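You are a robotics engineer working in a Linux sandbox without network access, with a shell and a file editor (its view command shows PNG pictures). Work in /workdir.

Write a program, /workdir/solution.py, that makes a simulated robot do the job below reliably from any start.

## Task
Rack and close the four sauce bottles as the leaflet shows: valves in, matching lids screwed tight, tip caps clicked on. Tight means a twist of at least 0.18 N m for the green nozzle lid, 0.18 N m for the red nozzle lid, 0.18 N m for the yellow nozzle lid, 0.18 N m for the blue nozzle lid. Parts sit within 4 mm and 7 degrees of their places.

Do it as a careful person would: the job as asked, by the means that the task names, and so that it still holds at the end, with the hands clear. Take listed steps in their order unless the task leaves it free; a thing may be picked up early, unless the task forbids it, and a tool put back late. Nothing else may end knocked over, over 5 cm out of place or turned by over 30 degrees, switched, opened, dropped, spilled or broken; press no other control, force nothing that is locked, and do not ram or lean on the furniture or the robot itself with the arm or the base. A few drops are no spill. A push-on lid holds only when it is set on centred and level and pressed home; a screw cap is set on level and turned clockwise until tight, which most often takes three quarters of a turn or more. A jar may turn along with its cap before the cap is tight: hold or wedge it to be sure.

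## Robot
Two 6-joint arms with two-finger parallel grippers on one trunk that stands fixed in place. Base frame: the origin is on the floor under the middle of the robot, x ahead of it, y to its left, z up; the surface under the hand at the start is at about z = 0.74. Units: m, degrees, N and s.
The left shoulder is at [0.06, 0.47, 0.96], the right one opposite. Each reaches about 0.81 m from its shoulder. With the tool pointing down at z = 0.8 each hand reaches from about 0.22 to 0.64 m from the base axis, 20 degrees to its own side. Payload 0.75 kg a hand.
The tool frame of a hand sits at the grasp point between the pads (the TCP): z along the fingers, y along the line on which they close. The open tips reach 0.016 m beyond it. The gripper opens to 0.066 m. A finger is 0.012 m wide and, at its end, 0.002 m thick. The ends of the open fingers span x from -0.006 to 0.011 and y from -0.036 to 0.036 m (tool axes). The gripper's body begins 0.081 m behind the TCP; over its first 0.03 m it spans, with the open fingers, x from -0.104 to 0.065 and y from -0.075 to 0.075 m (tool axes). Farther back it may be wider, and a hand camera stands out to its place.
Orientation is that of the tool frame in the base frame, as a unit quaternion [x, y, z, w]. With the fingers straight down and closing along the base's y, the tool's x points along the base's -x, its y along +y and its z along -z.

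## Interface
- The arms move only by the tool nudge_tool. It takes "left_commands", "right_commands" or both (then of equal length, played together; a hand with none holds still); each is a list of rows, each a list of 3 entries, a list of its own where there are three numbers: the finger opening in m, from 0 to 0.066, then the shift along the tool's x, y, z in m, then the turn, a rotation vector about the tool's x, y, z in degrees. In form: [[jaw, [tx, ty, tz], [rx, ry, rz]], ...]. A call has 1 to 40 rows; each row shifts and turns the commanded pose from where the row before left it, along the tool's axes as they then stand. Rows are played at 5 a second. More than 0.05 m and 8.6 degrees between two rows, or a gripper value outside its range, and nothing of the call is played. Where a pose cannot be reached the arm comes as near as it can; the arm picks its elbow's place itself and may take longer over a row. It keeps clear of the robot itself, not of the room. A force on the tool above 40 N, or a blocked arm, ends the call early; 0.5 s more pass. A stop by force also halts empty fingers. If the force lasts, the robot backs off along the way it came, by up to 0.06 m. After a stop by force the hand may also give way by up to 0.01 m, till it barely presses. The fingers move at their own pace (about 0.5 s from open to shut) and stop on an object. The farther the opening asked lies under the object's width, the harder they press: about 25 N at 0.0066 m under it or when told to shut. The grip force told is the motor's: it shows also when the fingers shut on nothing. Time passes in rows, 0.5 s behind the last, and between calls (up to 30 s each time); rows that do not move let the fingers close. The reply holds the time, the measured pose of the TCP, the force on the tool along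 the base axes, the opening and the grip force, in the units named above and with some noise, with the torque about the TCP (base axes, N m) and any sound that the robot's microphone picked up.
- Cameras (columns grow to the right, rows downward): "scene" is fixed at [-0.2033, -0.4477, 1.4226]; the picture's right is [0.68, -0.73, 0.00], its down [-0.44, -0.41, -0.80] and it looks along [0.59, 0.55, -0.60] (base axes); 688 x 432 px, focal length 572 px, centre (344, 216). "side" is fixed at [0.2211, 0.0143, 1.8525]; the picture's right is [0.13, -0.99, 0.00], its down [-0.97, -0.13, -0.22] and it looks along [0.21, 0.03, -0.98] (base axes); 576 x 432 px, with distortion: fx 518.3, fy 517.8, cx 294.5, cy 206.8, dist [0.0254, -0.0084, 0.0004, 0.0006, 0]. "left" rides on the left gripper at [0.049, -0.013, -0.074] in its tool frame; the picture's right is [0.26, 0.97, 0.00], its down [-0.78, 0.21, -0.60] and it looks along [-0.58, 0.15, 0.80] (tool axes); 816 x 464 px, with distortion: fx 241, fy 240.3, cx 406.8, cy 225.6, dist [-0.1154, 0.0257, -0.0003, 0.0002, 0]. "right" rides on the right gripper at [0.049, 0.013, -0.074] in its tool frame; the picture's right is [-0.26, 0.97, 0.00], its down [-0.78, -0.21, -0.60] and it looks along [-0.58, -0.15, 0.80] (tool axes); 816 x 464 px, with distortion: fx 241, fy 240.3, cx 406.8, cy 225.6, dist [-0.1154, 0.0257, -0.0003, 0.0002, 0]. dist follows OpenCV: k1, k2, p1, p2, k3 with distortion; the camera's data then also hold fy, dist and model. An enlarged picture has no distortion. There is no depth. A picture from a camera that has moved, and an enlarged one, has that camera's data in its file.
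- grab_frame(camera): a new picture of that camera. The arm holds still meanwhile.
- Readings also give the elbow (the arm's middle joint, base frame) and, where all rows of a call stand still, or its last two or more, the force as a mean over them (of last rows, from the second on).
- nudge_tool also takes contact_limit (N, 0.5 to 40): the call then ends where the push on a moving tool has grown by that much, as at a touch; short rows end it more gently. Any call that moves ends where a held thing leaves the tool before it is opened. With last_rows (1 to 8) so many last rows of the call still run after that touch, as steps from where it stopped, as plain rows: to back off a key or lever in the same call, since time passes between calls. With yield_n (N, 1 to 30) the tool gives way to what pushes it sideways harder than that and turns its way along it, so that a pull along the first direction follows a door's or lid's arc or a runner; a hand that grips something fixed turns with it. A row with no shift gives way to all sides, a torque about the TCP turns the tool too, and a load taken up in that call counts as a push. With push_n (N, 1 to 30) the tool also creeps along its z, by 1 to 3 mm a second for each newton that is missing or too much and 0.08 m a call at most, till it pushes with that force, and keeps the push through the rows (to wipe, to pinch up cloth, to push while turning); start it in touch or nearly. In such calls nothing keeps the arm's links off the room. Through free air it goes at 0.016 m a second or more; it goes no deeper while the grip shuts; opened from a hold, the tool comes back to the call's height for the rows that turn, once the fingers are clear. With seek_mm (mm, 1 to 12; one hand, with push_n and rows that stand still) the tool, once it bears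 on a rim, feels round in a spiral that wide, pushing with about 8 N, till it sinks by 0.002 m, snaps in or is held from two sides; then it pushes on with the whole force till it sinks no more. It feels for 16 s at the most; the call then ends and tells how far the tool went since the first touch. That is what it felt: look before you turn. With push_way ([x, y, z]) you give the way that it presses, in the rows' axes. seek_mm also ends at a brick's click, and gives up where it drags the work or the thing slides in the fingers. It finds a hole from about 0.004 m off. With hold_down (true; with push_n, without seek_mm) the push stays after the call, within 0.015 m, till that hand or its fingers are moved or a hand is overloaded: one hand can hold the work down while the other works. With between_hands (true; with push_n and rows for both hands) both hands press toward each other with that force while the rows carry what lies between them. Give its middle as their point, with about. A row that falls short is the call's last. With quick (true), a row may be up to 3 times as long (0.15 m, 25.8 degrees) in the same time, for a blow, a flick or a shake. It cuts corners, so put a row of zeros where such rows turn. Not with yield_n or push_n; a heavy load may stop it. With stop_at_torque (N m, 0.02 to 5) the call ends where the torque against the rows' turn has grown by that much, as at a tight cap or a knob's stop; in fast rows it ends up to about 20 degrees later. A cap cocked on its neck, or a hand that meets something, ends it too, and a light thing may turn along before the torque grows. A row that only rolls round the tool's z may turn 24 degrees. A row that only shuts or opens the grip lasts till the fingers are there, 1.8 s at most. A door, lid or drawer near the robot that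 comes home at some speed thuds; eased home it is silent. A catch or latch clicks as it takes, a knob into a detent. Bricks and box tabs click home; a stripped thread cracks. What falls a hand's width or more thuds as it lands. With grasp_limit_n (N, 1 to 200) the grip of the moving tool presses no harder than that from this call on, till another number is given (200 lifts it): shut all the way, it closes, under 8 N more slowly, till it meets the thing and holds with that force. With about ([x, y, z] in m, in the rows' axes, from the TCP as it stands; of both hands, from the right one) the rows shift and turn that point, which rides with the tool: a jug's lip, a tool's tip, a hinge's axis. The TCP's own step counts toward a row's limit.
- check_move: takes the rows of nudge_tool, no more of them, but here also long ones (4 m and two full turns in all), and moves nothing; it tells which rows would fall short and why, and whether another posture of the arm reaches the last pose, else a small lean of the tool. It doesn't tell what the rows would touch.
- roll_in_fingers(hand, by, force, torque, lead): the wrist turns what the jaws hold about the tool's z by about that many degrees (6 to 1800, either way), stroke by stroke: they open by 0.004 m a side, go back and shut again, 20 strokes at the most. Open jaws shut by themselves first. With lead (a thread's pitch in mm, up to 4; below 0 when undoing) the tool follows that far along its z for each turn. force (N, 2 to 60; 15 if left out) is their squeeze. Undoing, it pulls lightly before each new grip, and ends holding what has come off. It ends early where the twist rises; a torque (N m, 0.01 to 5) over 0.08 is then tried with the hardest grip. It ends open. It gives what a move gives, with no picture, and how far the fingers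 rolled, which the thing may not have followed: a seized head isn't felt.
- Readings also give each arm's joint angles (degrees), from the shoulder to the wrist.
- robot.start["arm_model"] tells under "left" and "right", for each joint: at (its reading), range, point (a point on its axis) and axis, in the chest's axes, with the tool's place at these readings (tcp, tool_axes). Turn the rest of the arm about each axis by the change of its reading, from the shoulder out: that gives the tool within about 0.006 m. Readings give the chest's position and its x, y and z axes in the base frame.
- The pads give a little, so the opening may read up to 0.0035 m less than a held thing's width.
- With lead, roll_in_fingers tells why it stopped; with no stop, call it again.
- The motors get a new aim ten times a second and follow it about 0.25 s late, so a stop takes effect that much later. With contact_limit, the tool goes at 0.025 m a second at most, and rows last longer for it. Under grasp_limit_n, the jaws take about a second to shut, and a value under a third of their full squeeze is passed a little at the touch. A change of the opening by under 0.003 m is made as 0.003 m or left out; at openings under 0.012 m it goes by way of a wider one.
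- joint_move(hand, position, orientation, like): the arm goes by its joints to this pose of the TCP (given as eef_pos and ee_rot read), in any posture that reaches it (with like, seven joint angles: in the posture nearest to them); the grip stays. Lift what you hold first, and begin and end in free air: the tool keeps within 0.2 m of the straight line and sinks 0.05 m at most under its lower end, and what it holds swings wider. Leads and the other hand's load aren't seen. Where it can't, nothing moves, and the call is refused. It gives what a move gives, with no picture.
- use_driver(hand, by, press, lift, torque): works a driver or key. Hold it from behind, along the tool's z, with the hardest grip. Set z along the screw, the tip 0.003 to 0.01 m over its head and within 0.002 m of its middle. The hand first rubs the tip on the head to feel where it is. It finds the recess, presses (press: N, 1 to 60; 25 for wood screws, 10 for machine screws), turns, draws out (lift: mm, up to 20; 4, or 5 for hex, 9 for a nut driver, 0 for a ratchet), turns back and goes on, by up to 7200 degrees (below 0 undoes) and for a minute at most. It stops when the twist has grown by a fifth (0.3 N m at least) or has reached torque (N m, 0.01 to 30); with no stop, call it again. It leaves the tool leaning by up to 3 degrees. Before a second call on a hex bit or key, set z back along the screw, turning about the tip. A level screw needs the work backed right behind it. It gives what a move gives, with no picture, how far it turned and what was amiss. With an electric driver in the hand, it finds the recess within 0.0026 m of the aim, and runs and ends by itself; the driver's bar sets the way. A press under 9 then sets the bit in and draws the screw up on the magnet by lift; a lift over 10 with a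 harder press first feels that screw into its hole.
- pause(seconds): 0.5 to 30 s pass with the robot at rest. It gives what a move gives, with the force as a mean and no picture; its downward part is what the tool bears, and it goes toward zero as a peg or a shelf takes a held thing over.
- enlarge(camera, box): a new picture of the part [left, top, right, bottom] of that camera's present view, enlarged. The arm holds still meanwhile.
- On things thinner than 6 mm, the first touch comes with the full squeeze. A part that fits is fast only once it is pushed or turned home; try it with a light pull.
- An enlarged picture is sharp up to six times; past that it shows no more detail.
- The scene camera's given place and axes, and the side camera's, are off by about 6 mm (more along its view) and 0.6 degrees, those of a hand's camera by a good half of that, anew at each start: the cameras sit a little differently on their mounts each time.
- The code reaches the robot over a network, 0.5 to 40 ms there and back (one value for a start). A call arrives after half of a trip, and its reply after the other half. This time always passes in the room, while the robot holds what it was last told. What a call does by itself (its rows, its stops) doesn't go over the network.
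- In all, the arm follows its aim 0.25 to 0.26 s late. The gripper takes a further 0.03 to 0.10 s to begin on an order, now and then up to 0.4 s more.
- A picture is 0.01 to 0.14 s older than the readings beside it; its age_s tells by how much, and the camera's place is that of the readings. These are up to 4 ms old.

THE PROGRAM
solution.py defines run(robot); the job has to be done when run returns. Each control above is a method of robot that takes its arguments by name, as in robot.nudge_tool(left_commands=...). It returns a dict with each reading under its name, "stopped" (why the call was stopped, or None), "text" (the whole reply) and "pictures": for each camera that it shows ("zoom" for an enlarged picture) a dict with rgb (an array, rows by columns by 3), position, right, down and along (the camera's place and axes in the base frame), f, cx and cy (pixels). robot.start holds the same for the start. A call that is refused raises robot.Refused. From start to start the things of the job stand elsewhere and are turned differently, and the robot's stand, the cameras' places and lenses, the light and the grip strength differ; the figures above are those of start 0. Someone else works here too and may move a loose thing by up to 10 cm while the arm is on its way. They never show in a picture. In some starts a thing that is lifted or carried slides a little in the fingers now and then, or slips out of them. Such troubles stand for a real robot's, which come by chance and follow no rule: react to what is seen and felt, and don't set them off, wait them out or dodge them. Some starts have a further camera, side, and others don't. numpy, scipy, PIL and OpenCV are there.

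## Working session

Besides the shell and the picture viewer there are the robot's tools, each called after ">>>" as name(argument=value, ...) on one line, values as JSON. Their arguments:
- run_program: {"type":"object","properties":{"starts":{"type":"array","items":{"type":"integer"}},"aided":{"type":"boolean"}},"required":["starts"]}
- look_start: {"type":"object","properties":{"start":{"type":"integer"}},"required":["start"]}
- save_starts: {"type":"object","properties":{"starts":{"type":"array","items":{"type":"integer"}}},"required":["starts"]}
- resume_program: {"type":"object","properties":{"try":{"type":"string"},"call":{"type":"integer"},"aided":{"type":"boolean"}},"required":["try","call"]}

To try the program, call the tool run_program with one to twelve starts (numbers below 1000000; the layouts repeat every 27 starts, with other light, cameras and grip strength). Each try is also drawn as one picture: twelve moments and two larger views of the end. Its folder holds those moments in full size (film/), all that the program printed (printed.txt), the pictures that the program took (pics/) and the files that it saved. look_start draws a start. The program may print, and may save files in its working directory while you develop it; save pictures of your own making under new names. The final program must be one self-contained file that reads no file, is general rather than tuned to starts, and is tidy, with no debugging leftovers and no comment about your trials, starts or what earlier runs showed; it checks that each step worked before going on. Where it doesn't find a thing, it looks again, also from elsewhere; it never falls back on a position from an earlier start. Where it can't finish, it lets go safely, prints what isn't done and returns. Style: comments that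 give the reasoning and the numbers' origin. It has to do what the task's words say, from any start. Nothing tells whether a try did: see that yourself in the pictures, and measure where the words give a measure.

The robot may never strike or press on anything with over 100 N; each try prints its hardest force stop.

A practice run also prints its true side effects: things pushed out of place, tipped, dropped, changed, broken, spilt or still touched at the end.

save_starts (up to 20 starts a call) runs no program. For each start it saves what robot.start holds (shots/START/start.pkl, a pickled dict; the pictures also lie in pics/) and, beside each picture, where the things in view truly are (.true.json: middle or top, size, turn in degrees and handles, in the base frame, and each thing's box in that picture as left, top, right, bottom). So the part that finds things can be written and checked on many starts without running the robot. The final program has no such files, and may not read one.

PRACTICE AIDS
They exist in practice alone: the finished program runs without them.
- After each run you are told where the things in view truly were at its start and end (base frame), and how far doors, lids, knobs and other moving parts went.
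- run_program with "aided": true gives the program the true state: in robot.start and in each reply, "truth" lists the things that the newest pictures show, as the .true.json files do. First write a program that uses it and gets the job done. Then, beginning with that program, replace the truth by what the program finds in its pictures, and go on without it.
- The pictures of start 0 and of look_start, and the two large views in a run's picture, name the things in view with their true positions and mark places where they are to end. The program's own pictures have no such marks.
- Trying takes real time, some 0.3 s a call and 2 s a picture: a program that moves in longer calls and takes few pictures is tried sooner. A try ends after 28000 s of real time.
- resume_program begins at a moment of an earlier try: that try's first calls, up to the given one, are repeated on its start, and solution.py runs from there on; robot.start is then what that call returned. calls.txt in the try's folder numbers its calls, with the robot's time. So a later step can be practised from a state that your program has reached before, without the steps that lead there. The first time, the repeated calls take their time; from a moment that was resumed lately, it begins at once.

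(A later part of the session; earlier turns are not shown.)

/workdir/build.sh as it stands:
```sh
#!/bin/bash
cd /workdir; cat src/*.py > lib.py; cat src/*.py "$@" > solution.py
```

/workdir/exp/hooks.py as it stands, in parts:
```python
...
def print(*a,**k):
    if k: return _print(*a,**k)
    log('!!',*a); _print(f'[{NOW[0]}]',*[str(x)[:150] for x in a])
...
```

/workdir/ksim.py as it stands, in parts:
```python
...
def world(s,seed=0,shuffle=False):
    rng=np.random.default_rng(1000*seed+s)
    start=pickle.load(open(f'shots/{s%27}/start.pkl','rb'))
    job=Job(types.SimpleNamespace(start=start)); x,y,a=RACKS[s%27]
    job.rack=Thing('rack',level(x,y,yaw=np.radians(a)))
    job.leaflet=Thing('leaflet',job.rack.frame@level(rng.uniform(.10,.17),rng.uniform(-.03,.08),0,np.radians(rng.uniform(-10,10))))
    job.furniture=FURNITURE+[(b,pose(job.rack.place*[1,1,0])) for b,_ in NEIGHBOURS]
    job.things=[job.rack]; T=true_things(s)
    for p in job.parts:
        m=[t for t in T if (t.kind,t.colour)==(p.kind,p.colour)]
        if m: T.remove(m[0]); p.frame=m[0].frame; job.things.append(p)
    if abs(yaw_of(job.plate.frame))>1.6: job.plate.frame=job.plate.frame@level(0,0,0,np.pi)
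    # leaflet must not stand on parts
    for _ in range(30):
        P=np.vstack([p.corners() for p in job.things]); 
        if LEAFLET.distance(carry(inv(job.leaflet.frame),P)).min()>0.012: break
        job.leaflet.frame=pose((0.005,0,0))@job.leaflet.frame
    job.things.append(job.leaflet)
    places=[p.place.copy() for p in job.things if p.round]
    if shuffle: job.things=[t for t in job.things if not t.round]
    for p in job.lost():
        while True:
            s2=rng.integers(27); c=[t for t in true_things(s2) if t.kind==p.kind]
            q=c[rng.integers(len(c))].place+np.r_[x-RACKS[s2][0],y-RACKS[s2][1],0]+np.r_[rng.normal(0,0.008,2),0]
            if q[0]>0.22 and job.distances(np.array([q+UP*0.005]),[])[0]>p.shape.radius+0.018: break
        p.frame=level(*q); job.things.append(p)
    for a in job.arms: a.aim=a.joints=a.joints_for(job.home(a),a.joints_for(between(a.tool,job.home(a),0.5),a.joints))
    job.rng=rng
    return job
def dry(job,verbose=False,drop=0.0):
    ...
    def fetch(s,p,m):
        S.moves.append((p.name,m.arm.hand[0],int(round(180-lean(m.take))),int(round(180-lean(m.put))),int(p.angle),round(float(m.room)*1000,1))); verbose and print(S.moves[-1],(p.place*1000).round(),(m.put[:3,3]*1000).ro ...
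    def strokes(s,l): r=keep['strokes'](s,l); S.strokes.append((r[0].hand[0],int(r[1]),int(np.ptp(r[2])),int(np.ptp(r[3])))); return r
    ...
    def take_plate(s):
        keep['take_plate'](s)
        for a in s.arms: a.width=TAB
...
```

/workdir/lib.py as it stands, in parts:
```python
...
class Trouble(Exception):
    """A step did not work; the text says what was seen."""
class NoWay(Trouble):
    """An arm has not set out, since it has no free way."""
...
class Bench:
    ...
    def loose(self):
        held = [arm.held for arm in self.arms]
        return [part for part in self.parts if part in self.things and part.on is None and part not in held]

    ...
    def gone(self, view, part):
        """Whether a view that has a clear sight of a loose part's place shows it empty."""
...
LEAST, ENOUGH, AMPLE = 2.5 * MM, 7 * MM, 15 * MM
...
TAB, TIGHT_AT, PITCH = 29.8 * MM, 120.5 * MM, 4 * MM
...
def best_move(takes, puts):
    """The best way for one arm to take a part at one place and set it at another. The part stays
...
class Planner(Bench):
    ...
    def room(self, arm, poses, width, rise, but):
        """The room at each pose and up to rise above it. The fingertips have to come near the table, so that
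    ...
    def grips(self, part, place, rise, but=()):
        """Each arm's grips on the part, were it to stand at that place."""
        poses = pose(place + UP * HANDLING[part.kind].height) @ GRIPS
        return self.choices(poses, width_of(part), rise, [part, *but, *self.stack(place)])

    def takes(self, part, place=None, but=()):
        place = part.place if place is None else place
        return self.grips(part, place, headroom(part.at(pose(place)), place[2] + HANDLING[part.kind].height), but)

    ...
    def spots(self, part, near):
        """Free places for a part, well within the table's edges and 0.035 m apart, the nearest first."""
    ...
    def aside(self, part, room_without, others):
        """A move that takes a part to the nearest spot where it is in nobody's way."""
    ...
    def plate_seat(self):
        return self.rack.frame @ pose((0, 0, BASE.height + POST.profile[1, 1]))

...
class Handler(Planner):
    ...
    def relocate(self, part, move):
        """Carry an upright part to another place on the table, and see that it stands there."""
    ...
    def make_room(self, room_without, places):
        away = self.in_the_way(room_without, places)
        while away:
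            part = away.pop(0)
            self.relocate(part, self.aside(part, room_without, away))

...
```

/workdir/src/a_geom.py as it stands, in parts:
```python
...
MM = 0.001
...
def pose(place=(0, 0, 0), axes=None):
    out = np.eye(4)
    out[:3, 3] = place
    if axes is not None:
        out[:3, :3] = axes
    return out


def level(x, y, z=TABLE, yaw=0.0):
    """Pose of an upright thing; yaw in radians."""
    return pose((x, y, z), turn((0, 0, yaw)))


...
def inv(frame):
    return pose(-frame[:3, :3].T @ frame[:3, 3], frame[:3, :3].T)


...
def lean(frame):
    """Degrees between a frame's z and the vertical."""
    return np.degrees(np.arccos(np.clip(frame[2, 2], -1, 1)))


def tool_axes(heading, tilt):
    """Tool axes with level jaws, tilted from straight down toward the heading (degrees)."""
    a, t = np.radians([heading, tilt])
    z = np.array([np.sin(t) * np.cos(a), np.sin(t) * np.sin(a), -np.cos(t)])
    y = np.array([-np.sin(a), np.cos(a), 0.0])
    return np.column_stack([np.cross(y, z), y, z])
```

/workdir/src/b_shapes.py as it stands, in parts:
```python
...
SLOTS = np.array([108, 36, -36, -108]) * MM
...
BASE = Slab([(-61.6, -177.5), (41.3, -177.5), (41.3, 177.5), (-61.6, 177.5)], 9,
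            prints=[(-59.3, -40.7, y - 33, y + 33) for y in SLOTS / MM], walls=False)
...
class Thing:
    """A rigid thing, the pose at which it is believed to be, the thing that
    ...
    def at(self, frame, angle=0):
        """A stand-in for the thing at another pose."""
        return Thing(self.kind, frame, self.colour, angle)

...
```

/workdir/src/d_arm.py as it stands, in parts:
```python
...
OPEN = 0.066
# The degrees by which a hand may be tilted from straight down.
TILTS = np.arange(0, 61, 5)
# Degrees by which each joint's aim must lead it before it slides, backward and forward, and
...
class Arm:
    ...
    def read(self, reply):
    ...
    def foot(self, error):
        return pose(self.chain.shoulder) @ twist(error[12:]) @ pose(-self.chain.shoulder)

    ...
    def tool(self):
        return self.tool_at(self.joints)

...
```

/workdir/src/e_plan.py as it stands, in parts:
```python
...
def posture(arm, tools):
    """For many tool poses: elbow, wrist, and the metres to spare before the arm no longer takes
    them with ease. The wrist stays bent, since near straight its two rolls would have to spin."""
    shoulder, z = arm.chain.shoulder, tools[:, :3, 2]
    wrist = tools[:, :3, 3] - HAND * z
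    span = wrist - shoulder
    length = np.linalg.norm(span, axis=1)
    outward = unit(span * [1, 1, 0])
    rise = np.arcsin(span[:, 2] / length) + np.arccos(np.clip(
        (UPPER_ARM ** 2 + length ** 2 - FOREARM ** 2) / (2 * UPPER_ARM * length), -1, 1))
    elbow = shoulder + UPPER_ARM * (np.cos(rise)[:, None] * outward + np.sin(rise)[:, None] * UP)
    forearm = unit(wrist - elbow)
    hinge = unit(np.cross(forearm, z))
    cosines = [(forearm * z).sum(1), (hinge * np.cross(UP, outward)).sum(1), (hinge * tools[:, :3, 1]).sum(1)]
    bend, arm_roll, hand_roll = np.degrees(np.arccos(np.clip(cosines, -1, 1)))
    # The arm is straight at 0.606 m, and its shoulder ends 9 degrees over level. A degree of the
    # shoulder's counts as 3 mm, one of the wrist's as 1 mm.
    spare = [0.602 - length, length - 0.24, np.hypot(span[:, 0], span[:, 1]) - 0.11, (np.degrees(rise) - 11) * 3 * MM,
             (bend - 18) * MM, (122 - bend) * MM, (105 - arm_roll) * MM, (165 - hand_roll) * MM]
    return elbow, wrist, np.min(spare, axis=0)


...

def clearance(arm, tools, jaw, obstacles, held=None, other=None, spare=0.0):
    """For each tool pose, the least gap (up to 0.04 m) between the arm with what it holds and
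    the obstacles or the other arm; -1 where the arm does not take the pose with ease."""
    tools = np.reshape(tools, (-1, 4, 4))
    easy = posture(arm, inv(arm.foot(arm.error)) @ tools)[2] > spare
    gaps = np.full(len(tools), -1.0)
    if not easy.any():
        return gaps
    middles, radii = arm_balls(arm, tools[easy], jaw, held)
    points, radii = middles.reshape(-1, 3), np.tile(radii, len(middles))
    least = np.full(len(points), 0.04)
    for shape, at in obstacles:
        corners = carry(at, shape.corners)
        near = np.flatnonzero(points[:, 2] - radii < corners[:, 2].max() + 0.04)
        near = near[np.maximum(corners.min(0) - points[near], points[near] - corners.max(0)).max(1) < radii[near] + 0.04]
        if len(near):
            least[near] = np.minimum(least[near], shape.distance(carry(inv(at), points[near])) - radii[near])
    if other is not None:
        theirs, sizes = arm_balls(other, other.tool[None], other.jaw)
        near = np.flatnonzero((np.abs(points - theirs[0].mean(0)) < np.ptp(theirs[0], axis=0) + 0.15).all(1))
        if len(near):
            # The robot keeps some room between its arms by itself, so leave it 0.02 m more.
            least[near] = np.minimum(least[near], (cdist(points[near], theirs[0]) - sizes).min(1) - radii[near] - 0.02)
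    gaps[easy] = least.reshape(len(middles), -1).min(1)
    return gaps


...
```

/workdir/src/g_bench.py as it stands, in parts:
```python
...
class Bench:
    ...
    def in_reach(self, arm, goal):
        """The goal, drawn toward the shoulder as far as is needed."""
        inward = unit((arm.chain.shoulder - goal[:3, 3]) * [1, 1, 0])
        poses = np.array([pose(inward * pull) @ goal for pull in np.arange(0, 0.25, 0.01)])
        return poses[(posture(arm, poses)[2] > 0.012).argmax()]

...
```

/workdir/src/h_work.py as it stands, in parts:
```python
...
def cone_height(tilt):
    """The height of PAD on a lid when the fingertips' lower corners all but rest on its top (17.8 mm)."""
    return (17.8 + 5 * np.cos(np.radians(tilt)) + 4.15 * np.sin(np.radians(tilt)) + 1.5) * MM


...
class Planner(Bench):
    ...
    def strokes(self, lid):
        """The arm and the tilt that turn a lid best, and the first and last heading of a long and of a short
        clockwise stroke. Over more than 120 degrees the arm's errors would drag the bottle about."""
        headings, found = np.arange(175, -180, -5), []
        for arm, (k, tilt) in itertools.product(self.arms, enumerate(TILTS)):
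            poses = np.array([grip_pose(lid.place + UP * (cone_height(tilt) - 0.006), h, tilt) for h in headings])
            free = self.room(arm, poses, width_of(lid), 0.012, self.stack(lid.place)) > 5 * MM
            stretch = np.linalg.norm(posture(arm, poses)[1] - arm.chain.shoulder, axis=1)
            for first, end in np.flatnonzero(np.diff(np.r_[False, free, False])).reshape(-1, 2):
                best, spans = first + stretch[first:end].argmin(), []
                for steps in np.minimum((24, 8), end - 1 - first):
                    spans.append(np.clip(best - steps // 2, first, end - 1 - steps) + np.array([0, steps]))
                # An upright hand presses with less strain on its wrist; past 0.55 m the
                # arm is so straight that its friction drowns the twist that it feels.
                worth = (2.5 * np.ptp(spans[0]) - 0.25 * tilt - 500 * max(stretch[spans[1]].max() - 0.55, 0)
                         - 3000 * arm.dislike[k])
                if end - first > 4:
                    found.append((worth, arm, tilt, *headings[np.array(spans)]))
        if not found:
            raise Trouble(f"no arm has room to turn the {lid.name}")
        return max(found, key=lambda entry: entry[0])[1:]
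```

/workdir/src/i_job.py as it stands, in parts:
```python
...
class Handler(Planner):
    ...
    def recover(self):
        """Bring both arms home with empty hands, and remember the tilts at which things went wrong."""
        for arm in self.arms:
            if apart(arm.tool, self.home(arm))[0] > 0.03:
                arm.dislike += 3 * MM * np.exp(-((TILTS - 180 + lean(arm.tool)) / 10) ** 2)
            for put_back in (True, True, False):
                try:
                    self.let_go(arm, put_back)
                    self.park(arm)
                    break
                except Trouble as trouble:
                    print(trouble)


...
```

```bash
cd /workdir; cat src/c_vision.py src/f_scene.py; cat dev.py | head -80
```

```text
# --------------------------------------------------------------------- vision

COLOURS = ("green", "red", "yellow", "blue")
# Middle and half width of each colour's hue in degrees, after grey balance.
HUES = {"green": (130, 35), "red": (357, 13), "yellow": (45, 10), "blue": (226, 18), "orange": (25, 10)}


class View:
    """A picture, its lens, and where its camera is believed to be (eye)."""

    def __init__(self, picture, eye=None, gains=None):
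        self.rgb = np.asarray(picture["rgb"])[:, :, :3].astype(np.float32)
        self.size = np.array(self.rgb.shape[1::-1])
        self.focal = np.array([picture["f"], picture.get("fy", picture["f"])], float)
        # The given centre counts from the picture's corner, arrays from the first pixel's middle.
        self.centre = np.array([picture["cx"], picture["cy"]], float) - 0.5
        self.dist = np.array(picture["dist"], float) if picture.get("dist") is not None else np.zeros(5)
        self.told = pose(picture["position"], Rotation.from_matrix(np.column_stack(
            [picture["right"], picture["down"], picture["along"]])).as_matrix())
        self.eye = self.told if eye is None else eye
        self.gains = np.ones(3, np.float32) if gains is None else gains
        self.smooth = cv2.GaussianBlur(self.rgb, (0, 0), 0.8)
        self.blockers = []

    def pixels(self, local):
        """Pixels of points in the camera's frame; far outside the picture for those behind it."""
        xy = local[:, :2] / np.maximum(local[:, 2:], 1e-3)
        r2 = (xy ** 2).sum(1, keepdims=True)
        k1, k2, p1, p2, k3 = self.dist
        x, y, r = xy[:, :1], xy[:, 1:], np.minimum(r2, 6.0)
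        bent = xy * (1 + r * (k1 + r * (k2 + r * k3))) + (r2 < 6) * np.hstack(
            [2 * p1 * x * y + p2 * (r + 2 * x * x), p1 * (r + 2 * y * y) + 2 * p2 * x * y])
        return np.where(local[:, 2:] > 1e-3, bent * self.focal + self.centre, -1e5)

    def project(self, points):
        return self.pixels(carry(inv(self.eye), np.atleast_2d(points)))

    def rays(self, uv):
        """Unit lines of sight through pixels, in the camera's frame."""
        lens = np.array([[self.focal[0], 0, self.centre[0]], [0, self.focal[1], self.centre[1]], [0, 0, 1]])
        xy = cv2.undistortPointsIter(np.array(uv, float).reshape(-1, 1, 2), lens, self.dist, None, None,
                                     (cv2.TERM_CRITERIA_COUNT, 30, 0))[:, 0]
        return unit(np.c_[xy, np.ones(len(xy))])

    def at_height(self, uv, z):
        rays = self.rays(uv) @ self.eye[:3, :3].T
        return self.eye[:3, 3] + rays * (z - self.eye[2, 3]) / np.minimum(rays[:, 2:], -1e-3)

    def inside(self, uv, border=3):
        return ((uv > border) & (uv < self.size - 1 - border)).all(1)

    def sample(self, image, uv):
        grid = uv.astype(np.float32).reshape(len(uv), -1, 2)
        return cv2.remap(image, grid[..., 0], grid[..., 1], cv2.INTER_LINEAR, borderMode=cv2.BORDER_REPLICATE)

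    def balance(self, points):
        """Set the gains that make the bare table, seen at most of these points, grey."""
        uv = self.project(points)
        uv = uv[self.inside(uv)]
        if len(uv) > 30:
            seen = self.sample(self.smooth, uv)[:, 0]
            bright = seen[seen.sum(1) >= np.percentile(seen.sum(1), 45)] + 1
            tint = np.median(bright / bright.mean(1, keepdims=True), axis=0)
            self.gains = (1 / tint).astype(np.float32)

    def hsv(self):
        return cv2.cvtColor(self.smooth * self.gains / 255, cv2.COLOR_RGB2HSV)

    def mask(self, colour):
        """1 where the picture has that colour, else 0."""
        middle, width = HUES[colour]
        hue, saturation, value = cv2.split(self.hsv)
        off = (hue - middle + 180) % 360 - 180
        # Where bright light clips the red, orange looks yellow and yellow looks greenish.
        beyond = 25 * (self.smooth[..., 0] > 245) if colour in ("orange", "yellow") else 0
        return ((-width < off) & (off < width + beyond) & (saturation > 0.33)
                & (saturation * value > 0.05)).astype(np.float32)


def in_sight(view, points, blockers, margin):
    """Which points lie in the picture, behind none of the blockers ((shape, pose), grown by margin)."""
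    eye = view.eye[:3, 3]
    seen = view.inside(view.project(points))
    rays = unit(points - eye)
    for shape, at in blockers:
        middle = (shape.corners.min(0) + shape.corners.max(0)) / 2
        radius = np.linalg.norm(shape.corners - middle, axis=1).max() + abs(margin)
        near = seen & (np.linalg.norm(np.cross(rays, carry(at, middle) - eye), axis=1) < radius)
        if near.any():
            back = inv(at)
            seen[near] = ~shape.hides(carry(back, eye), carry(back, points[near]), margin)
    return seen


def visible_edges(view, frame, bodies, blockers, spacing):
    """Edge points and tangents of bodies ((shape, pose) in frame) that the view can show."""
    placed = [(shape, frame @ at) for shape, at in bodies]
    found = []
    for index, (shape, at) in enumerate(placed):
        local = carry(inv(at), view.eye[:3, 3])
        distance = max(0.05, np.linalg.norm(local - shape.corners.mean(0)))
        step = spacing * min(distance, 0.25 * distance + 0.75 * abs(local[2]) + 0.03) / view.focal[0]
        points, tangents = shape.edges(local, max(step, 0.25 * MM))
        points, tangents = carry(at, points), tangents @ at[:3, :3].T
        keep = in_sight(view, points, placed[:index] + placed[index + 1:], -0.3 * MM)
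        keep[keep] = in_sight(view, points[keep], list(blockers) + view.blockers, 0.8 * MM)
        found.append((points[keep], tangents[keep]))
    points, tangents = join(found)
    return carry(inv(frame), points), tangents @ frame[:3, :3]


def edge_normals(view, frame, points, tangents):
    uv = view.project(carry(frame, points))
    along = unit(view.project(carry(frame, points + 1e-4 * tangents)) - uv)
    return uv, along, along[:, ::-1] * [1, -1]


def edge_candidates(view, uv, along, across, reach):
    """Offsets and strengths of the colour edges within reach pixels across each point."""
    offsets = np.arange(-reach - 2, reach + 3.0)
    line = uv[:, None] + offsets[None, :, None] * across[:, None]
    colour = sum(view.sample(view.smooth, line + k * along[:, None]) for k in (-1.5, 0, 1.5)) / 3
    # The square root evens out the contrast of bright and of dim pictures.
    slope = np.linalg.norm(colour[:, 2:] - colour[:, :-2], axis=2) / np.sqrt(colour.mean(2)[:, 1:-1] + 30)
    left, middle, right = slope[:, :-2], slope[:, 1:-1], slope[:, 2:]
    peak = (middle >= left) & (middle > right)
    where = offsets[2:-2] + 0.5 * (left - right) / np.minimum(left - 2 * middle + right, -1e-6) * peak
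    noise = max(0.12, 1.5 * np.median(slope))
    return where, peak * np.clip((middle - noise) / (middle + 3 * noise), 0, 1)


class Fit:
    """A fitted pose, the share of the edge points that were met, and their number. The picture
    alone would pull it further by the step that solves: information @ step = pull."""

    def __init__(self, frame, share=0.0, count=0, information=None, pull=None):
        self.frame, self.share, self.count, self.information, self.pull = frame, share, count, information, pull


def refine(view, frame, bodies, spread, blockers=(), reach=6, prior=None):
    """Fit the pose of a rigid group of bodies to the picture's edges. spread: how far it
    may lie from the prior pose, along and about its own axes (m, radians)."""
    prior = frame if prior is None else prior
    stiffness = np.diag(1 / np.square(spread))
    fit = Fit(frame)
    for width in (reach / 2, max(reach / 4, 1), 1.0):
        points, tangents = visible_edges(view, frame, bodies, blockers, 3)
        if len(points) < 12:
            return Fit(frame)
        keep = np.linspace(0, len(points) - 1, min(len(points), 900)).astype(int)
        points, tangents = points[keep], tangents[keep]
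        uv, along, across = edge_normals(view, frame, points, tangents)
        where, strength = edge_candidates(view, uv, along, across, int(2 * width + 2))

        def shift(at):
            return ((view.project(carry(at, points)) - uv) * across).sum(1)

        slopes = np.column_stack([shift(frame @ twist(1e-5 * axis)) / 1e-5 for axis in np.eye(6)])
        for sigma in np.linspace(width, max(0.6, width / 2), 6):
            # Each point is drawn to its candidates by their strength and nearness, or to none.
            gaps = where - shift(frame)[:, None]
            pull = strength * np.exp(-0.5 * (gaps / sigma) ** 2)
            total = pull.sum(1) + 1e-9
            # Neighbouring points share their errors, so about 60 count as independent.
            weight = total / (total + 0.1) / sigma ** 2 * min(1, 60 / len(points)) * 4
            normal = slopes.T @ (weight[:, None] * slopes) + stiffness
            force = slopes.T @ (weight * (pull * gaps).sum(1) / total) - stiffness @ untwist(inv(prior) @ frame)
            frame = frame @ twist(np.linalg.solve(normal, force))
        met = ((np.abs(where - shift(frame)[:, None]) < 1.3) & (strength > 0.1)).any(1)
        fit = Fit(frame, met.mean(), int(met.sum()), normal - stiffness, stiffness @ untwist(inv(prior) @ frame))
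    return fit


def search(view, frame, bodies, blockers, reach, depth=0.0, colour=None):
    """The pose at which the bodies' edges best meet edges of the same direction (and colour). It is shifted
    by up to reach across the line of sight and depth along it; with no depth, along the table."""
    points, tangents = visible_edges(view, frame, bodies, blockers, 6)
    if len(points) < 10:
        return frame
    keep = np.linspace(0, len(points) - 1, min(len(points), 160)).astype(int)
    across = edge_normals(view, frame, points[keep], tangents[keep])[2]
    points = carry(frame, points[keep])
    sight = points.mean(0) - view.eye[:3, 3]
    distance = np.linalg.norm(sight)
    grain = max(1.0, reach * view.focal[0] / distance / 14)
    side = unit(np.cross(sight, view.eye[:3, 1]))
    step = grain * distance / view.focal[0]
    deeper = 2 * step * distance / np.ptp(points, axis=0).max()
    grid = np.arange(-int(reach / step), int(reach / step) + 1) * step
    depths = np.arange(-int(depth / deeper + 0.5), int(depth / deeper + 0.5) + 1) * deeper
    axes = [side, np.cross(unit(sight), side), unit(sight)] if depth else np.eye(3)
    moves = np.array(list(itertools.product(grid, grid, depths))) @ axes
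    uv = view.project((points[None] + moves[:, None]).reshape(-1, 3))
    uv = (uv.reshape(len(moves), -1, 2) + 0.5) / grain - 0.5

    def shrunk(image):
        return cv2.resize(image, None, fx=1 / grain, fy=1 / grain, interpolation=cv2.INTER_AREA)

    xx, xy, yy = (view.sample(t, uv) for t in edge_tensor(shrunk(view.smooth)))
    u, v = across.T
    energy = np.maximum(xx * u * u + 2 * xy * u * v + yy * v * v, 0)
    clear = np.maximum(np.sqrt(energy) - np.sqrt(np.maximum(xx + yy - energy, 0)), 0)
    clear = clear / (clear + 0.6)
    if colour:
        clear *= 0.3 + 0.7 * view.sample(cv2.dilate(shrunk(view.mask(colour)), np.ones((3, 3))), uv)
    score = np.where(((uv > 0) & (uv < view.size / grain - 1)).all(2), clear, 0.15).mean(1)
    score -= 0.03 * (np.linalg.norm(moves, axis=1) / max(reach, depth)) ** 2
    return pose(moves[score.argmax()]) @ frame


def edge_tensor(image):
    """Products of the colour slopes along the columns and rows, summed over the colours."""
    image = cv2.sqrt(image + 30)
    gx, gy = cv2.Sobel(image, -1, 1, 0, scale=0.25), cv2.Sobel(image, -1, 0, 1, scale=0.25)
    return [cv2.transform(product, np.ones((1, 3))) for product in (gx * gx, gx * gy, gy * gy)]


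def blobs(view, colour, least=4):
    """Middle (pixels) and area of each patch of that colour; lettering on labels is closed over."""
    mask = cv2.morphologyEx(view.mask(colour).astype(np.uint8), cv2.MORPH_CLOSE, np.ones((3, 3)))
    found = []
    for contour in cv2.findContours(mask, cv2.RETR_EXTERNAL, cv2.CHAIN_APPROX_NONE)[0]:
        moments = cv2.moments(cv2.convexHull(contour))
        if moments["m00"] >= least:
            found.append((moments["m10"] / moments["m00"], moments["m01"] / moments["m00"], moments["m00"]))
    return np.array(found).reshape(-1, 3)


# ------------------------------------------------------ finding and calibrating

# How far an arm's errors may go: joint offsets, sag per N m, shift and turn of its foot.
ARM_SPREAD = np.r_[np.radians([1, 1.5, 1.5, 3, 3, 3, 0.01, 0.2, 0.3, 0.7, 1, 0.01]), [6 * MM] * 3, np.radians([0.5] * 3)]
# What that error model leaves unexplained of a camera's place and aim.
EYE_SPREAD = np.r_[[0.5 * MM] * 3, np.radians([0.1] * 3)]
# Hue and saturation of the sauces through the bottles' walls: mint, red wine jus, mustard, aioli.
SAUCES = np.array([(92, 0.44), (2, 0.42), (40, 0.72), (40, 0.18)])
# Points of the table that are mostly bare, for the grey balance.
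BARE = np.array([(x, y, TABLE) for x in np.arange(0.25, 0.65, 0.015) for y in np.arange(-0.3, 0.4, 0.015)])


def lever(point, pivot):
    """How a shift and turn of the pivot shifts and turns the point."""
    out = np.eye(6)
    out[:3, 3:] = np.cross(np.eye(3), point - pivot).T
    return out


def spread_of(thing, across, upward, degrees):
    """How far a thing may be off along and about its own axes. A round one shows
    no yaw on its end, and may have rolled round by 10 degrees on its side."""
    yaw = degrees if not thing.round else 10 if thing.angle % 180 else 0.005
    return np.r_[across, across, upward, np.radians([degrees, degrees, yaw])]


def racks_by_labels(view):
    """Poses of the rack at which at least three of its four labels are seen in their row."""
    spots = [blobs(view, colour, 12) for colour in COLOURS]
    spots = [view.at_height(s[:, :2], TABLE + BASE.height) if len(s) else np.full((1, 3), 9.0) for s in spots]
    found = []
    for i, j in itertools.combinations(range(4), 2):
        for a, b in itertools.product(spots[i], spots[j]):
            way = (a - b) / (SLOTS[i] - SLOTS[j])
            scale = np.linalg.norm(way)
            if 0.75 < scale < 1.35 and way[1] > 0.9 * scale:
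                row = a + np.outer(SLOTS - SLOTS[i], way)
                misses = np.array([np.linalg.norm(s - p, axis=1).min() for s, p in zip(spots, row)])
                if (misses < 0.012).sum() >= 3:
                    # A row that seems too long is nearer to the camera than the table was thought to be.
                    middle = view.eye[:3, 3] + (row.mean(0) - view.eye[:3, 3]) / scale
                    frame = level(*middle, np.arctan2(-way[0], way[1])) @ pose((-BASE.prints[0, :2].mean(), 0, -BASE.height))
                    found.append((np.minimum(misses, 0.012).sum(), frame))
    return [frame for _, frame in sorted(found, key=lambda entry: entry[0])]


def fit_thing(view, thing, blockers, reach, spread, frame=None):
    """Search for a thing within reach of its believed pose, then fit it to the edges."""
    frame = thing.frame if frame is None else frame
< truncated lines 281-283 >
...blockers, reach=8, prior=frame)
    return refine(view, fit.frame, thing.bodies, spread, blockers, reach=3, prior=frame)


def match(view, guess, blockers, reach):
    """Fit a guess at how a part rests, which may be off by reach along the table; gives how well it does."""
    guess.frame = search(view, guess.frame, guess.bodies, blockers, reach, 0, None if guess.kind == "bottle" else guess.colour)
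    fit = fit_thing(view, guess, blockers, 0, spread_of(guess, 5 * MM, 1.5 * MM, 0.5))
    guess.frame = levelled(fit.frame)
    return fit.share


def evidence(views, thing, blockers):
    """The share of a thing's edges that the three views which see it best do show."""
    counts = [len(visible_edges(view, thing.frame, thing.bodies, blockers, 3)[0]) for view in views]
    fits = [fit_thing(views[k], thing, blockers, 3 * MM, spread_of(thing, 2 * MM, 2 * MM, 0.5)) for k in np.argsort(counts)[-3:]]
    return float(np.mean([fit.share for fit in fits if fit.count] or [0]))


def fit_mount(arm, views):
    """Where the camera sits on the hand, from the open fingers' outline. In the mean of
    several pictures the fingers stay sharp and all behind them is blurred."""
    view = copy.copy(views[0])
    view.smooth = np.mean([v.smooth for v in views], axis=0)
    view.eye, view.blockers = arm.told_mounts[0], []
    bodies, spread = BODIES["fingers"], [4 * MM] * 3 + [0.003] * 3
    found = search(view, pose(), bodies, (), 0.008, 0.014)
    fit = refine(view, refine(view, found, bodies, spread).frame, bodies, spread, reach=3, prior=found)
    if fit.share < 0.6:
        raise Trouble(f"the {arm.hand} camera does not show its fingers plainly")
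    arm.mount = inv(fit.frame) @ view.eye


def adjust(arms, sightings):
    """Fit the arms' errors and the upright things' places and yaws to all sightings,
    each a view, a thing, and its fit in that camera's frame."""
    things = list(dict.fromkeys(sighting[1] for sighting in sightings))
    views = list(dict.fromkeys(sighting[0] for sighting in sightings))
    first = 18 * len(arms)
    stiffness = np.r_[np.tile(ARM_SPREAD ** -2.0, len(arms)), np.full(3 * len(things), 1.0)]
    for doubt in (1e4, 100, 20, 12, 12):
        normal = np.diag(stiffness)
        force = -stiffness * np.r_[np.ravel([arm.error for arm in arms]), np.zeros(3 * len(things))]
        by_view = {}
        for view in views:
            arm = view.arm
            arm.place_view(view)
            _, points, hinges = arm.chain.links(view.joints + arm.error[:6])
            joints = np.hstack([np.cross(hinges, view.eye[:3, 3] - points), hinges]).T
            by_view[view] = np.hstack(
                [joints, joints * arm.chain.weight(view.joints), lever(view.eye[:3, 3], arm.chain.shoulder)])
        for view, thing, fit in sightings:
            at = view.eye @ fit.frame
            axes, eye = np.kron(np.eye(2), at[:3, :3]), lever(at[:3, 3], view.eye[:3, 3])
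            information = axes @ fit.information @ axes.T
            soften = np.linalg.inv(np.eye(6) + information @ (eye * EYE_SPREAD ** 2) @ eye.T)
            step = np.r_[thing.place - at[:3, 3], turn_vector(thing.frame[:3, :3] @ at[:3, :3].T)]
            step[5] *= not thing.round
            information, pull = soften @ information, soften @ (axes @ fit.pull - information @ step)
            # A sighting that disagrees with the rest counts for less.
            trust = 1 / (1 + pull @ np.linalg.solve(information + np.diag(np.repeat([1e4, 100], 3)), pull) / doubt)
            slopes = np.zeros((6, len(force)))
            own, its = 18 * arms.index(view.arm), first + 3 * things.index(thing)
            slopes[:, own:own + 18] = -eye @ by_view[view]
            slopes[[0, 1, 5], [its, its + 1, its + 2]] = 1, 1, not thing.round
            normal += trust * slopes.T @ information @ slopes
            force += trust * slopes.T @ pull
        step = np.linalg.solve(normal, force)
        for arm, change in zip(arms, step[:first].reshape(-1, 18)):
            arm.error = arm.error + change
        for thing, (x, y, yaw) in zip(things, step[first:].reshape(-1, 3)):
            thing.frame = pose(thing.place + (x, y, 0), turn(UP * yaw) @ thing.frame[:3, :3])
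    for view in views:
        view.arm.place_view(view)


class Chart:
    """A grid over the table on which several views vote for where a thing stands."""

    def __init__(self, views, middle, half, cell=2.5 * MM):
        self.views, self.cell = views, cell
        self.xs, self.ys = (np.arange(m - h, m + h, cell) for m, h in zip(middle, half))

    def layer(self, view, height, blockers, floor=0.0):
        """The grid's pixels at that height over the table, and a weight for each: none where the line
        of sight meets a blocker above the floor, most where it is seen from near and from above."""
        points = np.stack(np.meshgrid(self.xs, self.ys, [TABLE + height], indexing="ij"), -1).reshape(-1, 3)
        uv = view.project(points)
        coarse = np.stack(np.meshgrid(*(np.arange(2.5, n, 6) for n in view.size)), -1)
        free = in_sight(view, view.at_height(coarse, TABLE + floor), view.blockers + blockers, 2 * MM)
        free = view.sample(free.reshape(coarse.shape[:2]).astype(np.float32), (uv.reshape(len(self.xs), -1, 2) - 2.5) / 6)
        weight = (view.eye[2, 3] - TABLE - height) ** 2 / ((points - view.eye[:3, 3]) ** 2).sum(1) ** 2 * view.inside(uv)
        return uv.reshape(len(self.xs), -1, 2), (weight.reshape(free.shape) * (free > 0.9)).astype(np.float32)

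    def band(self, inner, outer):
        """A kernel over the ring between two radii, and each of its cells' offsets."""
        offsets = np.mgrid[[slice(-int(outer / self.cell) - 1, int(outer / self.cell) + 2)] * 2] * self.cell
        radius = np.hypot(*offsets)
        kernel = np.clip(np.minimum(radius - inner, outer - radius) / self.cell + 0.5, 0, 1)
        return (kernel / kernel.sum()).astype(np.float32), offsets / (radius + 1e-9)

    def rings(self, height, radius, blockers):
        """How plainly a level circle at that height shows around each cell."""
        kernel, (u, v) = self.band(radius - 2.5 * MM, radius + 2.5 * MM)
        votes = weights = 0
        for view in self.views:
            uv, weight = self.layer(view, height, blockers, max(height - 0.01, 0))
            yy, xy, xx = edge_tensor(view.sample(view.smooth, uv))
            # An edge counts by the cosine of twice its angle with the circle, so clutter cancels.
            scale = weight / (xx + yy + 0.5)
            votes += (cv2.filter2D((xx - yy) * scale, -1, kernel * (u * u - v * v))
                      + cv2.filter2D(2 * xy * scale, -1, kernel * 2 * u * v))
            weights += cv2.filter2D(weight, -1, kernel)
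        return votes / (weights + 3)

    def discs(self, colours, radius, blockers, height=9 * MM, penalty=1.5):
        """For each colour, its share of a disc of that radius about each cell, less a penalty for its share around it."""
        layers = [(view, *self.layer(view, height, blockers)) for view in self.views]
        inside, around = self.band(-1, 0.75 * radius)[0], self.band(radius + 6 * MM, radius + 13 * MM)[0]
        weights = sum(weight for _, _, weight in layers)
        scores = {}
        for colour in colours:
            votes = sum(view.sample(view.mask(colour), uv) * weight for view, uv, weight in layers)
            share = [cv2.filter2D(votes, -1, k) / (cv2.filter2D(weights, -1, k) + 1.5) for k in (inside, around)]
            scores[colour] = share[0] - penalty * share[1]
        return scores

    def peaks(self, score, count, apart_by):
        """The highest peaks: score and place."""
        score, found = score.copy(), []
        for _ in range(count):
            i, j = np.unravel_index(score.argmax(), score.shape)
            found.append((float(score[i, j]), np.array([self.xs[i], self.ys[j], TABLE])))
            score[np.hypot(self.xs[:, None] - self.xs[i], self.ys - self.ys[j]) < apart_by] = -1
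        return found


def find_plate(chart, blockers):
    """Score and pose of the best row of four rings the size of the plate's holes."""
    rings = chart.rings(PLATE.height, PLATE.holes[0, 2], blockers)
    best = []
    for yaw in np.radians(np.arange(-30, 31, 1.5)):
        shifts = np.outer(SLOTS / chart.cell, [np.cos(yaw), -np.sin(yaw)])
        row = np.mean([cv2.warpAffine(rings, np.c_[np.eye(2), shift], rings.shape[::-1]) for shift in shifts], axis=0)
        score, place = chart.peaks(row, 1, 0)[0]
        best.append((score, level(*place, yaw)))
    return max(best, key=lambda entry: entry[0])


def find_leaflet(views, rack):
    """The pose behind the rack at which the card's outline is brighter inside than outside."""
    outline = join([line_edges(a, b, 0.04) for a, b in LEAFLET.lines])[0]
    middle = np.mean(CARD, axis=0) * MM
    best = np.array([0.15, 0, 0])
    for steps, count, band in (((0.011, 0.013, 0.04), 9, 0.07), ((0.003, 0.003, 0.012), 5, 0.025)):
        grid = best + np.array(list(itertools.product(range(-count, count + 1), repeat=3))) * steps
        points = np.vstack([middle + (outline - middle) * scale for scale in (1 - band, 1 + band)])
        turns = Rotation.from_rotvec(grid[:, 2:] * UP).as_matrix()
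        points = carry(rack.frame, (points @ turns.transpose(0, 2, 1) + (grid * [1, 1, 0])[:, None]).reshape(-1, 3))
        total = 0
        for view in views:
            uv = view.project(points)
            # The dilation wipes out the print; the black fingers and all else that is dark tell nothing.
            bright = np.log(cv2.dilate(view.smooth.min(2), np.ones((3, 3))) + 10)
            seen = view.sample(bright, uv.reshape(len(grid), -1, 2))
            valid = view.inside(uv).reshape(seen.shape) & (seen > np.percentile(bright, 98) - 1.1)
            inner, outer = np.split(seen, 2, axis=1)
            total += (np.clip(inner - outer, -0.2, 0.2) * np.logical_and(*np.split(valid, 2, axis=1))).sum(1)
        best = grid[total.argmax()]
    return rack.frame @ level(best[0], best[1], 0, best[2])


def sauce_misses(views, bottle, blockers):
    """How far the tint of a bottle's body is from that of each sauce."""
    seen = [np.zeros((1, 3))]
    for view in views:
        toward = np.arctan2(*(view.eye[:3, 3] - bottle.place)[1::-1])
        points = np.array([(0.028 * np.cos(toward + a), 0.028 * np.sin(toward + a), z)
                           for a in np.linspace(-0.9, 0.9, 7) for z in np.arange(0.015, 0.085, 0.01)]) + bottle.place
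        uv = view.project(points)[in_sight(view, points, view.blockers + blockers, 2 * MM)]
        if len(uv):
            seen.append(view.sample(view.hsv, uv)[:, 0])
    hue, saturation, _ = np.vstack(seen).T
    tint = saturation * np.exp(1j * np.radians(hue))
    return np.abs(np.median(tint.real) + 1j * np.median(tint.imag) - SAUCES[:, 1] * np.exp(1j * np.radians(SAUCES[:, 0])))
import json,glob,pickle,cv2,numpy as np
from mont import mont
np.set_printoptions(suppress=True,precision=4,linewidth=170)
def loadpic(f):
    c=json.load(open(f.replace('.png','.json')))
    c={k:(np.array(v,float) if isinstance(v,list) else v) for k,v in c.items()}
    c['rgb']=cv2.imread(f)[:,:,::-1].copy(); return c
def truth(s):
    T={}
    for f in glob.glob(f'/workdir/shots/{s%27}/pics/*.true.json'):
        for t in json.load(open(f))['things']: T[(t['name'],tuple(t['centre']))]=t
    return list(T.values())
def ortho(c,z,x0,x1,y0,y1,res):
    import sys; sys.path.insert(0,'/workdir/exp'); from base import project
    X,Y=np.meshgrid(np.arange(x1,x0,-res),np.arange(y1,y0,-res),indexing='ij')
    uv=project(c,np.stack([X.ravel(),Y.ravel(),np.full(X.size,z)],1)).astype(np.float32).reshape(*X.shape,2)
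    return cv2.remap(c['rgb'][:,:,::-1].copy(),uv[...,0],uv[...,1],cv2.INTER_LINEAR)
from lib import *
def draw(view,frame,bodies,blockers=(),img=None,col=(0,255,255),gain=1.3):
    if img is None: img=cv2.convertScaleAbs(view.rgb[:,:,::-1],alpha=gain)
    P,T=visible_edges(view,frame,bodies,blockers,5)
    if len(P):
      for u,v in view.project(carry(frame,P)): cv2.circle(img,(int(u*16),int(v*16)),10,col,-1,cv2.LINE_AA,4)
    return img
SHAPES={'bottle':BOTTLE,'valve':VALVE,'lid':LID,'cap':CAP}
def true_bodies(s):
    return [(SHAPES[t['name'].split()[-1]],level(*t['centre'][:2])) for t in truth(s) if 'plate' not in t['name']]
RACKS=pickle.load(open('/workdir/racks.pkl','rb'))
def rack_bodies(F): return [(BASE,F)]+[(POST,F@pose((0,y,BASE.height))) for y in POSTS]
def true_scene(s,rack=None):
    x,y,a=RACKS[s%27]; F=level(x,y,yaw=np.radians(a)) if rack is None else rack
    pl=[t for t in truth(s) if 'plate' in t['name']][0]
    B=true_bodies(s)+rack_bodies(F)+[(PLATE,level(*pl['centre'][:2],yaw=np.radians(pl['yaw']+90)))]
    M=[(c,carry(F,[-0.05,y,0.008]),0.066*0.018*0.8) for c,y in zip(COLOURS,SLOTS)]
    for t in truth(s):
        n=t['name'].split(); c=t['centre']
        if n[-1]=='valve': M.append(('orange',np.array([*c[:2],0.75]),0.0012))
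        if n[-1]=='lid': M.append((n[0],np.array([*c[:2],0.757]),0.0023))
        if n[-1]=='cap': M.append((n[0],np.array([*c[:2],0.75]),0.0003))
    return B,M
GRID=np.array([(x,y,0.74) for x in np.arange(0.3,0.65,0.015) for y in np.arange(-0.3,0.4,0.015)])
exec(open('/workdir/exp/devwrap.py').read().replace("v.__module__==__name__","v.__module__=='lib'"))
def log(*a): print(*[np.round(x,4).tolist() if isinstance(x,(np.ndarray,float)) else x for x in a])
def jobof(run,tag,k=-1): return load_job(sorted(glob.glob(f'/workdir/runs/{run}/job_{tag}_*.pkl'),key=lambda f:int(f.split('_')[-1][:-4]))[k])
def calls(run):
    f=open(f'/workdir/runs/{run}/calls.pkl','rb'); L=[]
    while True:
        try: L.append(pickle.load(f))
        except EOFError: return L
def tile(imgs,cols,scale,out):
    h,w=imgs[0].shape[:2]; imgs=[cv2.resize(i,(int(w*scale),int(h*scale)),interpolation=cv2.INTER_AREA) for i in imgs]
    while len(imgs)%cols: imgs.append(np.zeros_like(imgs[0]))
    cv2.imwrite(out,np.vstack([np.hstack(imgs[i:i+cols]) for i in range(0,len(imgs),cols)]))
def overlay(v,things,gain=1.2):
    img=cv2.convertScaleAbs(v.rgb[:,:,::-1],alpha=gain)
    for t in things: draw(v,t.frame,t.bodies,bodies_of(things,[t]),img)
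    return img
def true_things(s):
    T=[]
    for t in truth(s):
        n=t['name'].split(); k=n[-1]
        if k=='plate': T.append(Thing(k,level(*t['centre'][:2],yaw=np.radians(t['yaw']+90))))
        else: T.append(Thing(k,level(*t['centre'][:2]),{'mint':'green','mustard':'yellow','aioli':'blue','drip':'orange'}.get(n[0],n[0])))
    return T

import lib; lib.log=log
def picmap(run):
    import os
    L=calls(run); files=sorted([f for f in glob.glob(f'/workdir/runs/{run}/pics/*.png') if not os.path.basename(f).startswith('000_')],key=lambda f:int(os.path.basename(f).split('_')[0]))
    P=[(c[0],p) for c in L[1:] if not isinstance(c[3],str) for p in c[3]['pictures'].values()]
    return {n:(f,p) for (n,p),f in zip(P,files[len(files)-len(P):])}
```

```bash
cd /workdir; export OMP_NUM_THREADS=1
python3 - <<'E'
import re
def sub(f,a,b,n=1):
    s=open(f).read(); assert s.count(a)>=1,(f,a); open(f,'w').write(s.replace(a,b) if n==0 else s.replace(a,b,n))
sub('ksim.py',"job.rack.frame@level(rng.uniform(.10,.17),rng.uniform(-.03,.08),0,np.radians(rng.uniform(-10,10)))","job.rack.frame@pickle.load(open('leaflets.pkl','rb'))[s%27]")
sub('src/d_arm.py',"""# The degrees by which a hand may be tilted from straight down.
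TILTS = np.arange(0, 61, 5)""","""# The degrees by which a hand may be tilted from straight down; backward, to get at things close to the arm's foot.
TILTS = np.arange(-30, 61, 5)""")
sub('src/a_geom.py','''    return np.column_stack([np.cross(y, z), y, z])
''','''    return np.column_stack([np.cross(y, z), y, z])


def tilt_of(tool):
    return np.degrees(np.arctan2(-tool[2, 0], -tool[2, 2]))
''')
sub('src/i_job.py',"TILTS - 180 + lean(arm.tool)","TILTS - tilt_of(arm.tool)")
sub('src/h_work.py',"4.15 * np.sin(np.radians(tilt))","4.15 * np.sin(np.radians(abs(tilt)))")
sub('src/h_work.py',"- 0.25 * tilt -","- 0.25 * abs(tilt - 5) -")
sub('src/e_plan.py',"""    # The arm is straight at 0.606 m, and its shoulder ends 9 degrees over level. A degree of the
    # shoulder's counts as 3 mm, one of the wrist's as 1 mm.""","""    # The arm is straight at 0.606 m, and its shoulder ends 9 degrees over level. A degree of the
    # shoulder's counts as 3 mm, one of the wrist's as about 1 mm.""")
sub('src/e_plan.py',"""(np.degrees(rise) - 11) * 3 * MM,
             (bend - 18) * MM,""","""(np.degrees(rise) - 10) * 3 * MM,
             (bend - 10) * 0.6 * MM,""")
sub('src/e_plan.py',"held=None, other=None, spare=0.0):","held=None, other=None):")
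sub('src/e_plan.py',"""    the obstacles or the other arm; -1 where the arm does not take the pose with ease.\"\"\"
    tools = np.reshape(tools, (-1, 4, 4))
    easy = posture(arm, inv(arm.foot(arm.error)) @ tools)[2] > spare
""","""    the obstacles, the other arm or the end of its reach; -1 beyond that end.\"\"\"
    tools = np.reshape(tools, (-1, 4, 4))
    spare = posture(arm, inv(arm.foot(arm.error)) @ tools)[2]
    easy = spare > 0
""")
sub('src/e_plan.py',"gaps[easy] = least.reshape(len(middles), -1).min(1)","gaps[easy] = np.minimum(least.reshape(len(middles), -1).min(1), 4 * MM + 2 * spare[easy])")
sub('src/g_bench.py',"[2] > 0.012).argmax()]","[2] > 0.015).argmax()]")
sub('ksim.py',"int(round(180-lean(m.take))),int(round(180-lean(m.put)))","int(round(tilt_of(m.take))),int(round(tilt_of(m.put)))")
E
python3 -c "
import pickle,numpy as np
np.set_printoptions(suppress=True,precision=3)
L=pickle.load(open('leaflets.pkl','rb')); print(type(L), L[0])"
./build.sh; (python3 ksim.py 3 5 11 > /tmp/a.txt &  python3 ksim.py 17 20 22 > /tmp/b.txt; wait; cat /tmp/a.txt /tmp/b.txt)
```

```text
<class 'dict'> [[ 0.97   0.242  0.     0.144]
 [-0.242  0.97   0.     0.004]
 [ 0.     0.     1.     0.   ]
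 [ 0.     0.     0.     1.   ]]
3 [ 0.46 -0.05] OK cpu 25 calls 601 s 1155 moves 20 low [] tilt 35 r25/120/40 r10/120/40 l15/120/40 r5/120/40  ['the right arm finds no free way to [ 0.344 -0.22   0.787]']
5 [0.46 0.09] OK cpu 15 calls 483 s 924 moves 17 low [] tilt 60 l5/120/40 l15/120/40 l5/120/40 r25/120/40  
11 [0.55 0.05] FAIL 15 cpu 14 calls 520 s 1000 moves 16 low [] tilt 55 l35/120/40 r45/80/40 l20/120/40 r40/115/40  ['no hand has room for the red cap']
17 [ 0.56 -0.03] FAIL 15 cpu 15 calls 538 s 1042 moves 18 low [] tilt 55 l45/85/40 r40/110/40 l40/120/40 r25/120/40  ['no hand has room for the green cap']
20 [ 0.61 -0.01] FAIL 15 cpu 16 calls 650 s 1216 moves 21 low [('yellow lid', 1.5)] tilt 60 l45/60/40 l45/100/40 r40/105/40 r45/30/30  ['no hand has room for the green cap']
22 [0.47 0.08] OK cpu 16 calls 498 s 955 moves 18 low [] tilt 60 l5/120/40 l20/120/40 l5/120/40 r20/120/40  ['the right arm finds no free way to [ 0.348 -0.072  0.789]']
```

```bash
cd /workdir; export OMP_NUM_THREADS=1
cat > ed.py <<'E'
def sub(f,a,b,n=1):
    f=f if '/' in f or f.endswith('.py') else __import__('glob').glob(f'/workdir/src/{f}_*.py')[0]
    s=open(f).read(); assert s.count(a)>=1,(f,a[:80]); assert n==0 or s.count(a)==1,('many',f,a[:80]); open(f,'w').write(s.replace(a,b))
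E
python3 - <<'E'
from ed import sub
sub('h','''    def viewpoint(self, part, place):''','''    def access(self, part, but=()):
        """The room that the best grip on a part has."""
        return max(grips.room.max() for grips in self.takes(part, but=but))

    def access_later(self, part):
        """The same when its turn has come: with a full rack, and with the other loose parts gone."""
        seat, now = self.plate_seat(), self.things
        stacks = [("bottle", 0), ("lid", TIGHT_AT)][:1 + (part.kind in ("lid", "cap"))]
        self.things = [self.rack, self.leaflet, self.plate.at(seat)] + [
            Thing(kind, self.rack.frame @ pose((0, y, BASE.height + z))) for kind, z in stacks for y in SLOTS]
        room, self.things = self.access(part), now
        return room

    def viewpoint(self, part, place):''')
sub('h','''        takes, frame, wanted = self.takes(part), part.frame, min(ENOUGH, room_without([part] + others)) - 2 * MM
        for spot in itertools.islice(self.spots(part, part.place), 60):
            part.frame = level(*spot)
            helps = room_without(others) >= wanted
            part.frame = frame
            if helps:
                move = best_move(takes, self.takes(part, spot))
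                if move.room >= max(LEAST, min(ENOUGH, max(grips.room.max() for grips in takes)) - 2 * MM):
                    return move
        raise Trouble(f"the {part.name} is in the way, and there is no place for it")
''','''        takes, frame = self.takes(part), part.frame
        wanted, needed = np.clip([room_without([part] + others), self.access(part)], 2 * MM, ENOUGH) - 2 * MM
        for spot in itertools.islice(self.spots(part, part.place), 70):
            part.frame = level(*spot)
            helps = self.access_later(part) > ENOUGH and room_without(others) >= wanted
            part.frame = frame
            if helps:
                move = best_move(takes, self.takes(part, spot))
                if move.room > needed:
                    return move
        raise NoWay(f"the {part.name} is in the way, and there is no place for it")
''')
sub('i','''    def examine(self, part, place, rests):''','''    def clear_behind(self):
        """Bring forward the parts that no hand will get at once the bottles stand before them."""
        for part in self.loose():
            if part.round and self.access_later(part) < min(ENOUGH, self.access(part, self.loose())) - 2 * MM:
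                with contextlib.suppress(NoWay):
                    if self.access(part) < LEAST:
                        self.make_room(functools.partial(self.access, part), [part.place])
                    move = self.aside(part, lambda but: AMPLE, [])
                    self.relocate(part, move)

    def examine(self, part, place, rests):''')
sub('i','''        self.take_plate()
        origin''','''        self.clear_behind()
        self.take_plate()
        origin''')
E
./build.sh; (python3 ksim.py 3 5 11 > /tmp/a.txt &  python3 ksim.py 17 20 22 > /tmp/b.txt; wait; cat /tmp/a.txt /tmp/b.txt)
```

```text
3 [ 0.46 -0.05] OK cpu 46 calls 601 s 1155 moves 20 low [] tilt 35 r25/120/40 r10/120/40 l15/120/40 r5/120/40  ['the right arm finds no free way to [ 0.344 -0.22   0.787]']
5 [0.46 0.09] OK cpu 15 calls 483 s 924 moves 17 low [] tilt 60 l5/120/40 l15/120/40 l5/120/40 r25/120/40  
11 [0.55 0.05] OK cpu 13 calls 510 s 1001 moves 18 low [] tilt 55 l35/120/40 r45/80/40 l20/120/40 r40/115/40  
17 [ 0.56 -0.03] OK cpu 17 calls 539 s 1073 moves 21 low [] tilt 55 l45/85/40 r40/110/40 l40/120/40 r25/120/40  
20 [ 0.61 -0.01] OK cpu 18 calls 651 s 1246 moves 24 low [('green cap', 3.6), ('yellow lid', 1.5)] tilt 60 l45/60/40 l45/100/40 r40/105/40 r45/30/30  
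22 [0.47 0.08] OK cpu 17 calls 498 s 955 moves 18 low [] tilt 60 l5/120/40 l20/120/40 l5/120/40 r20/120/40  ['the right arm finds no free way to [ 0.348 -0.072  0.789]']
```

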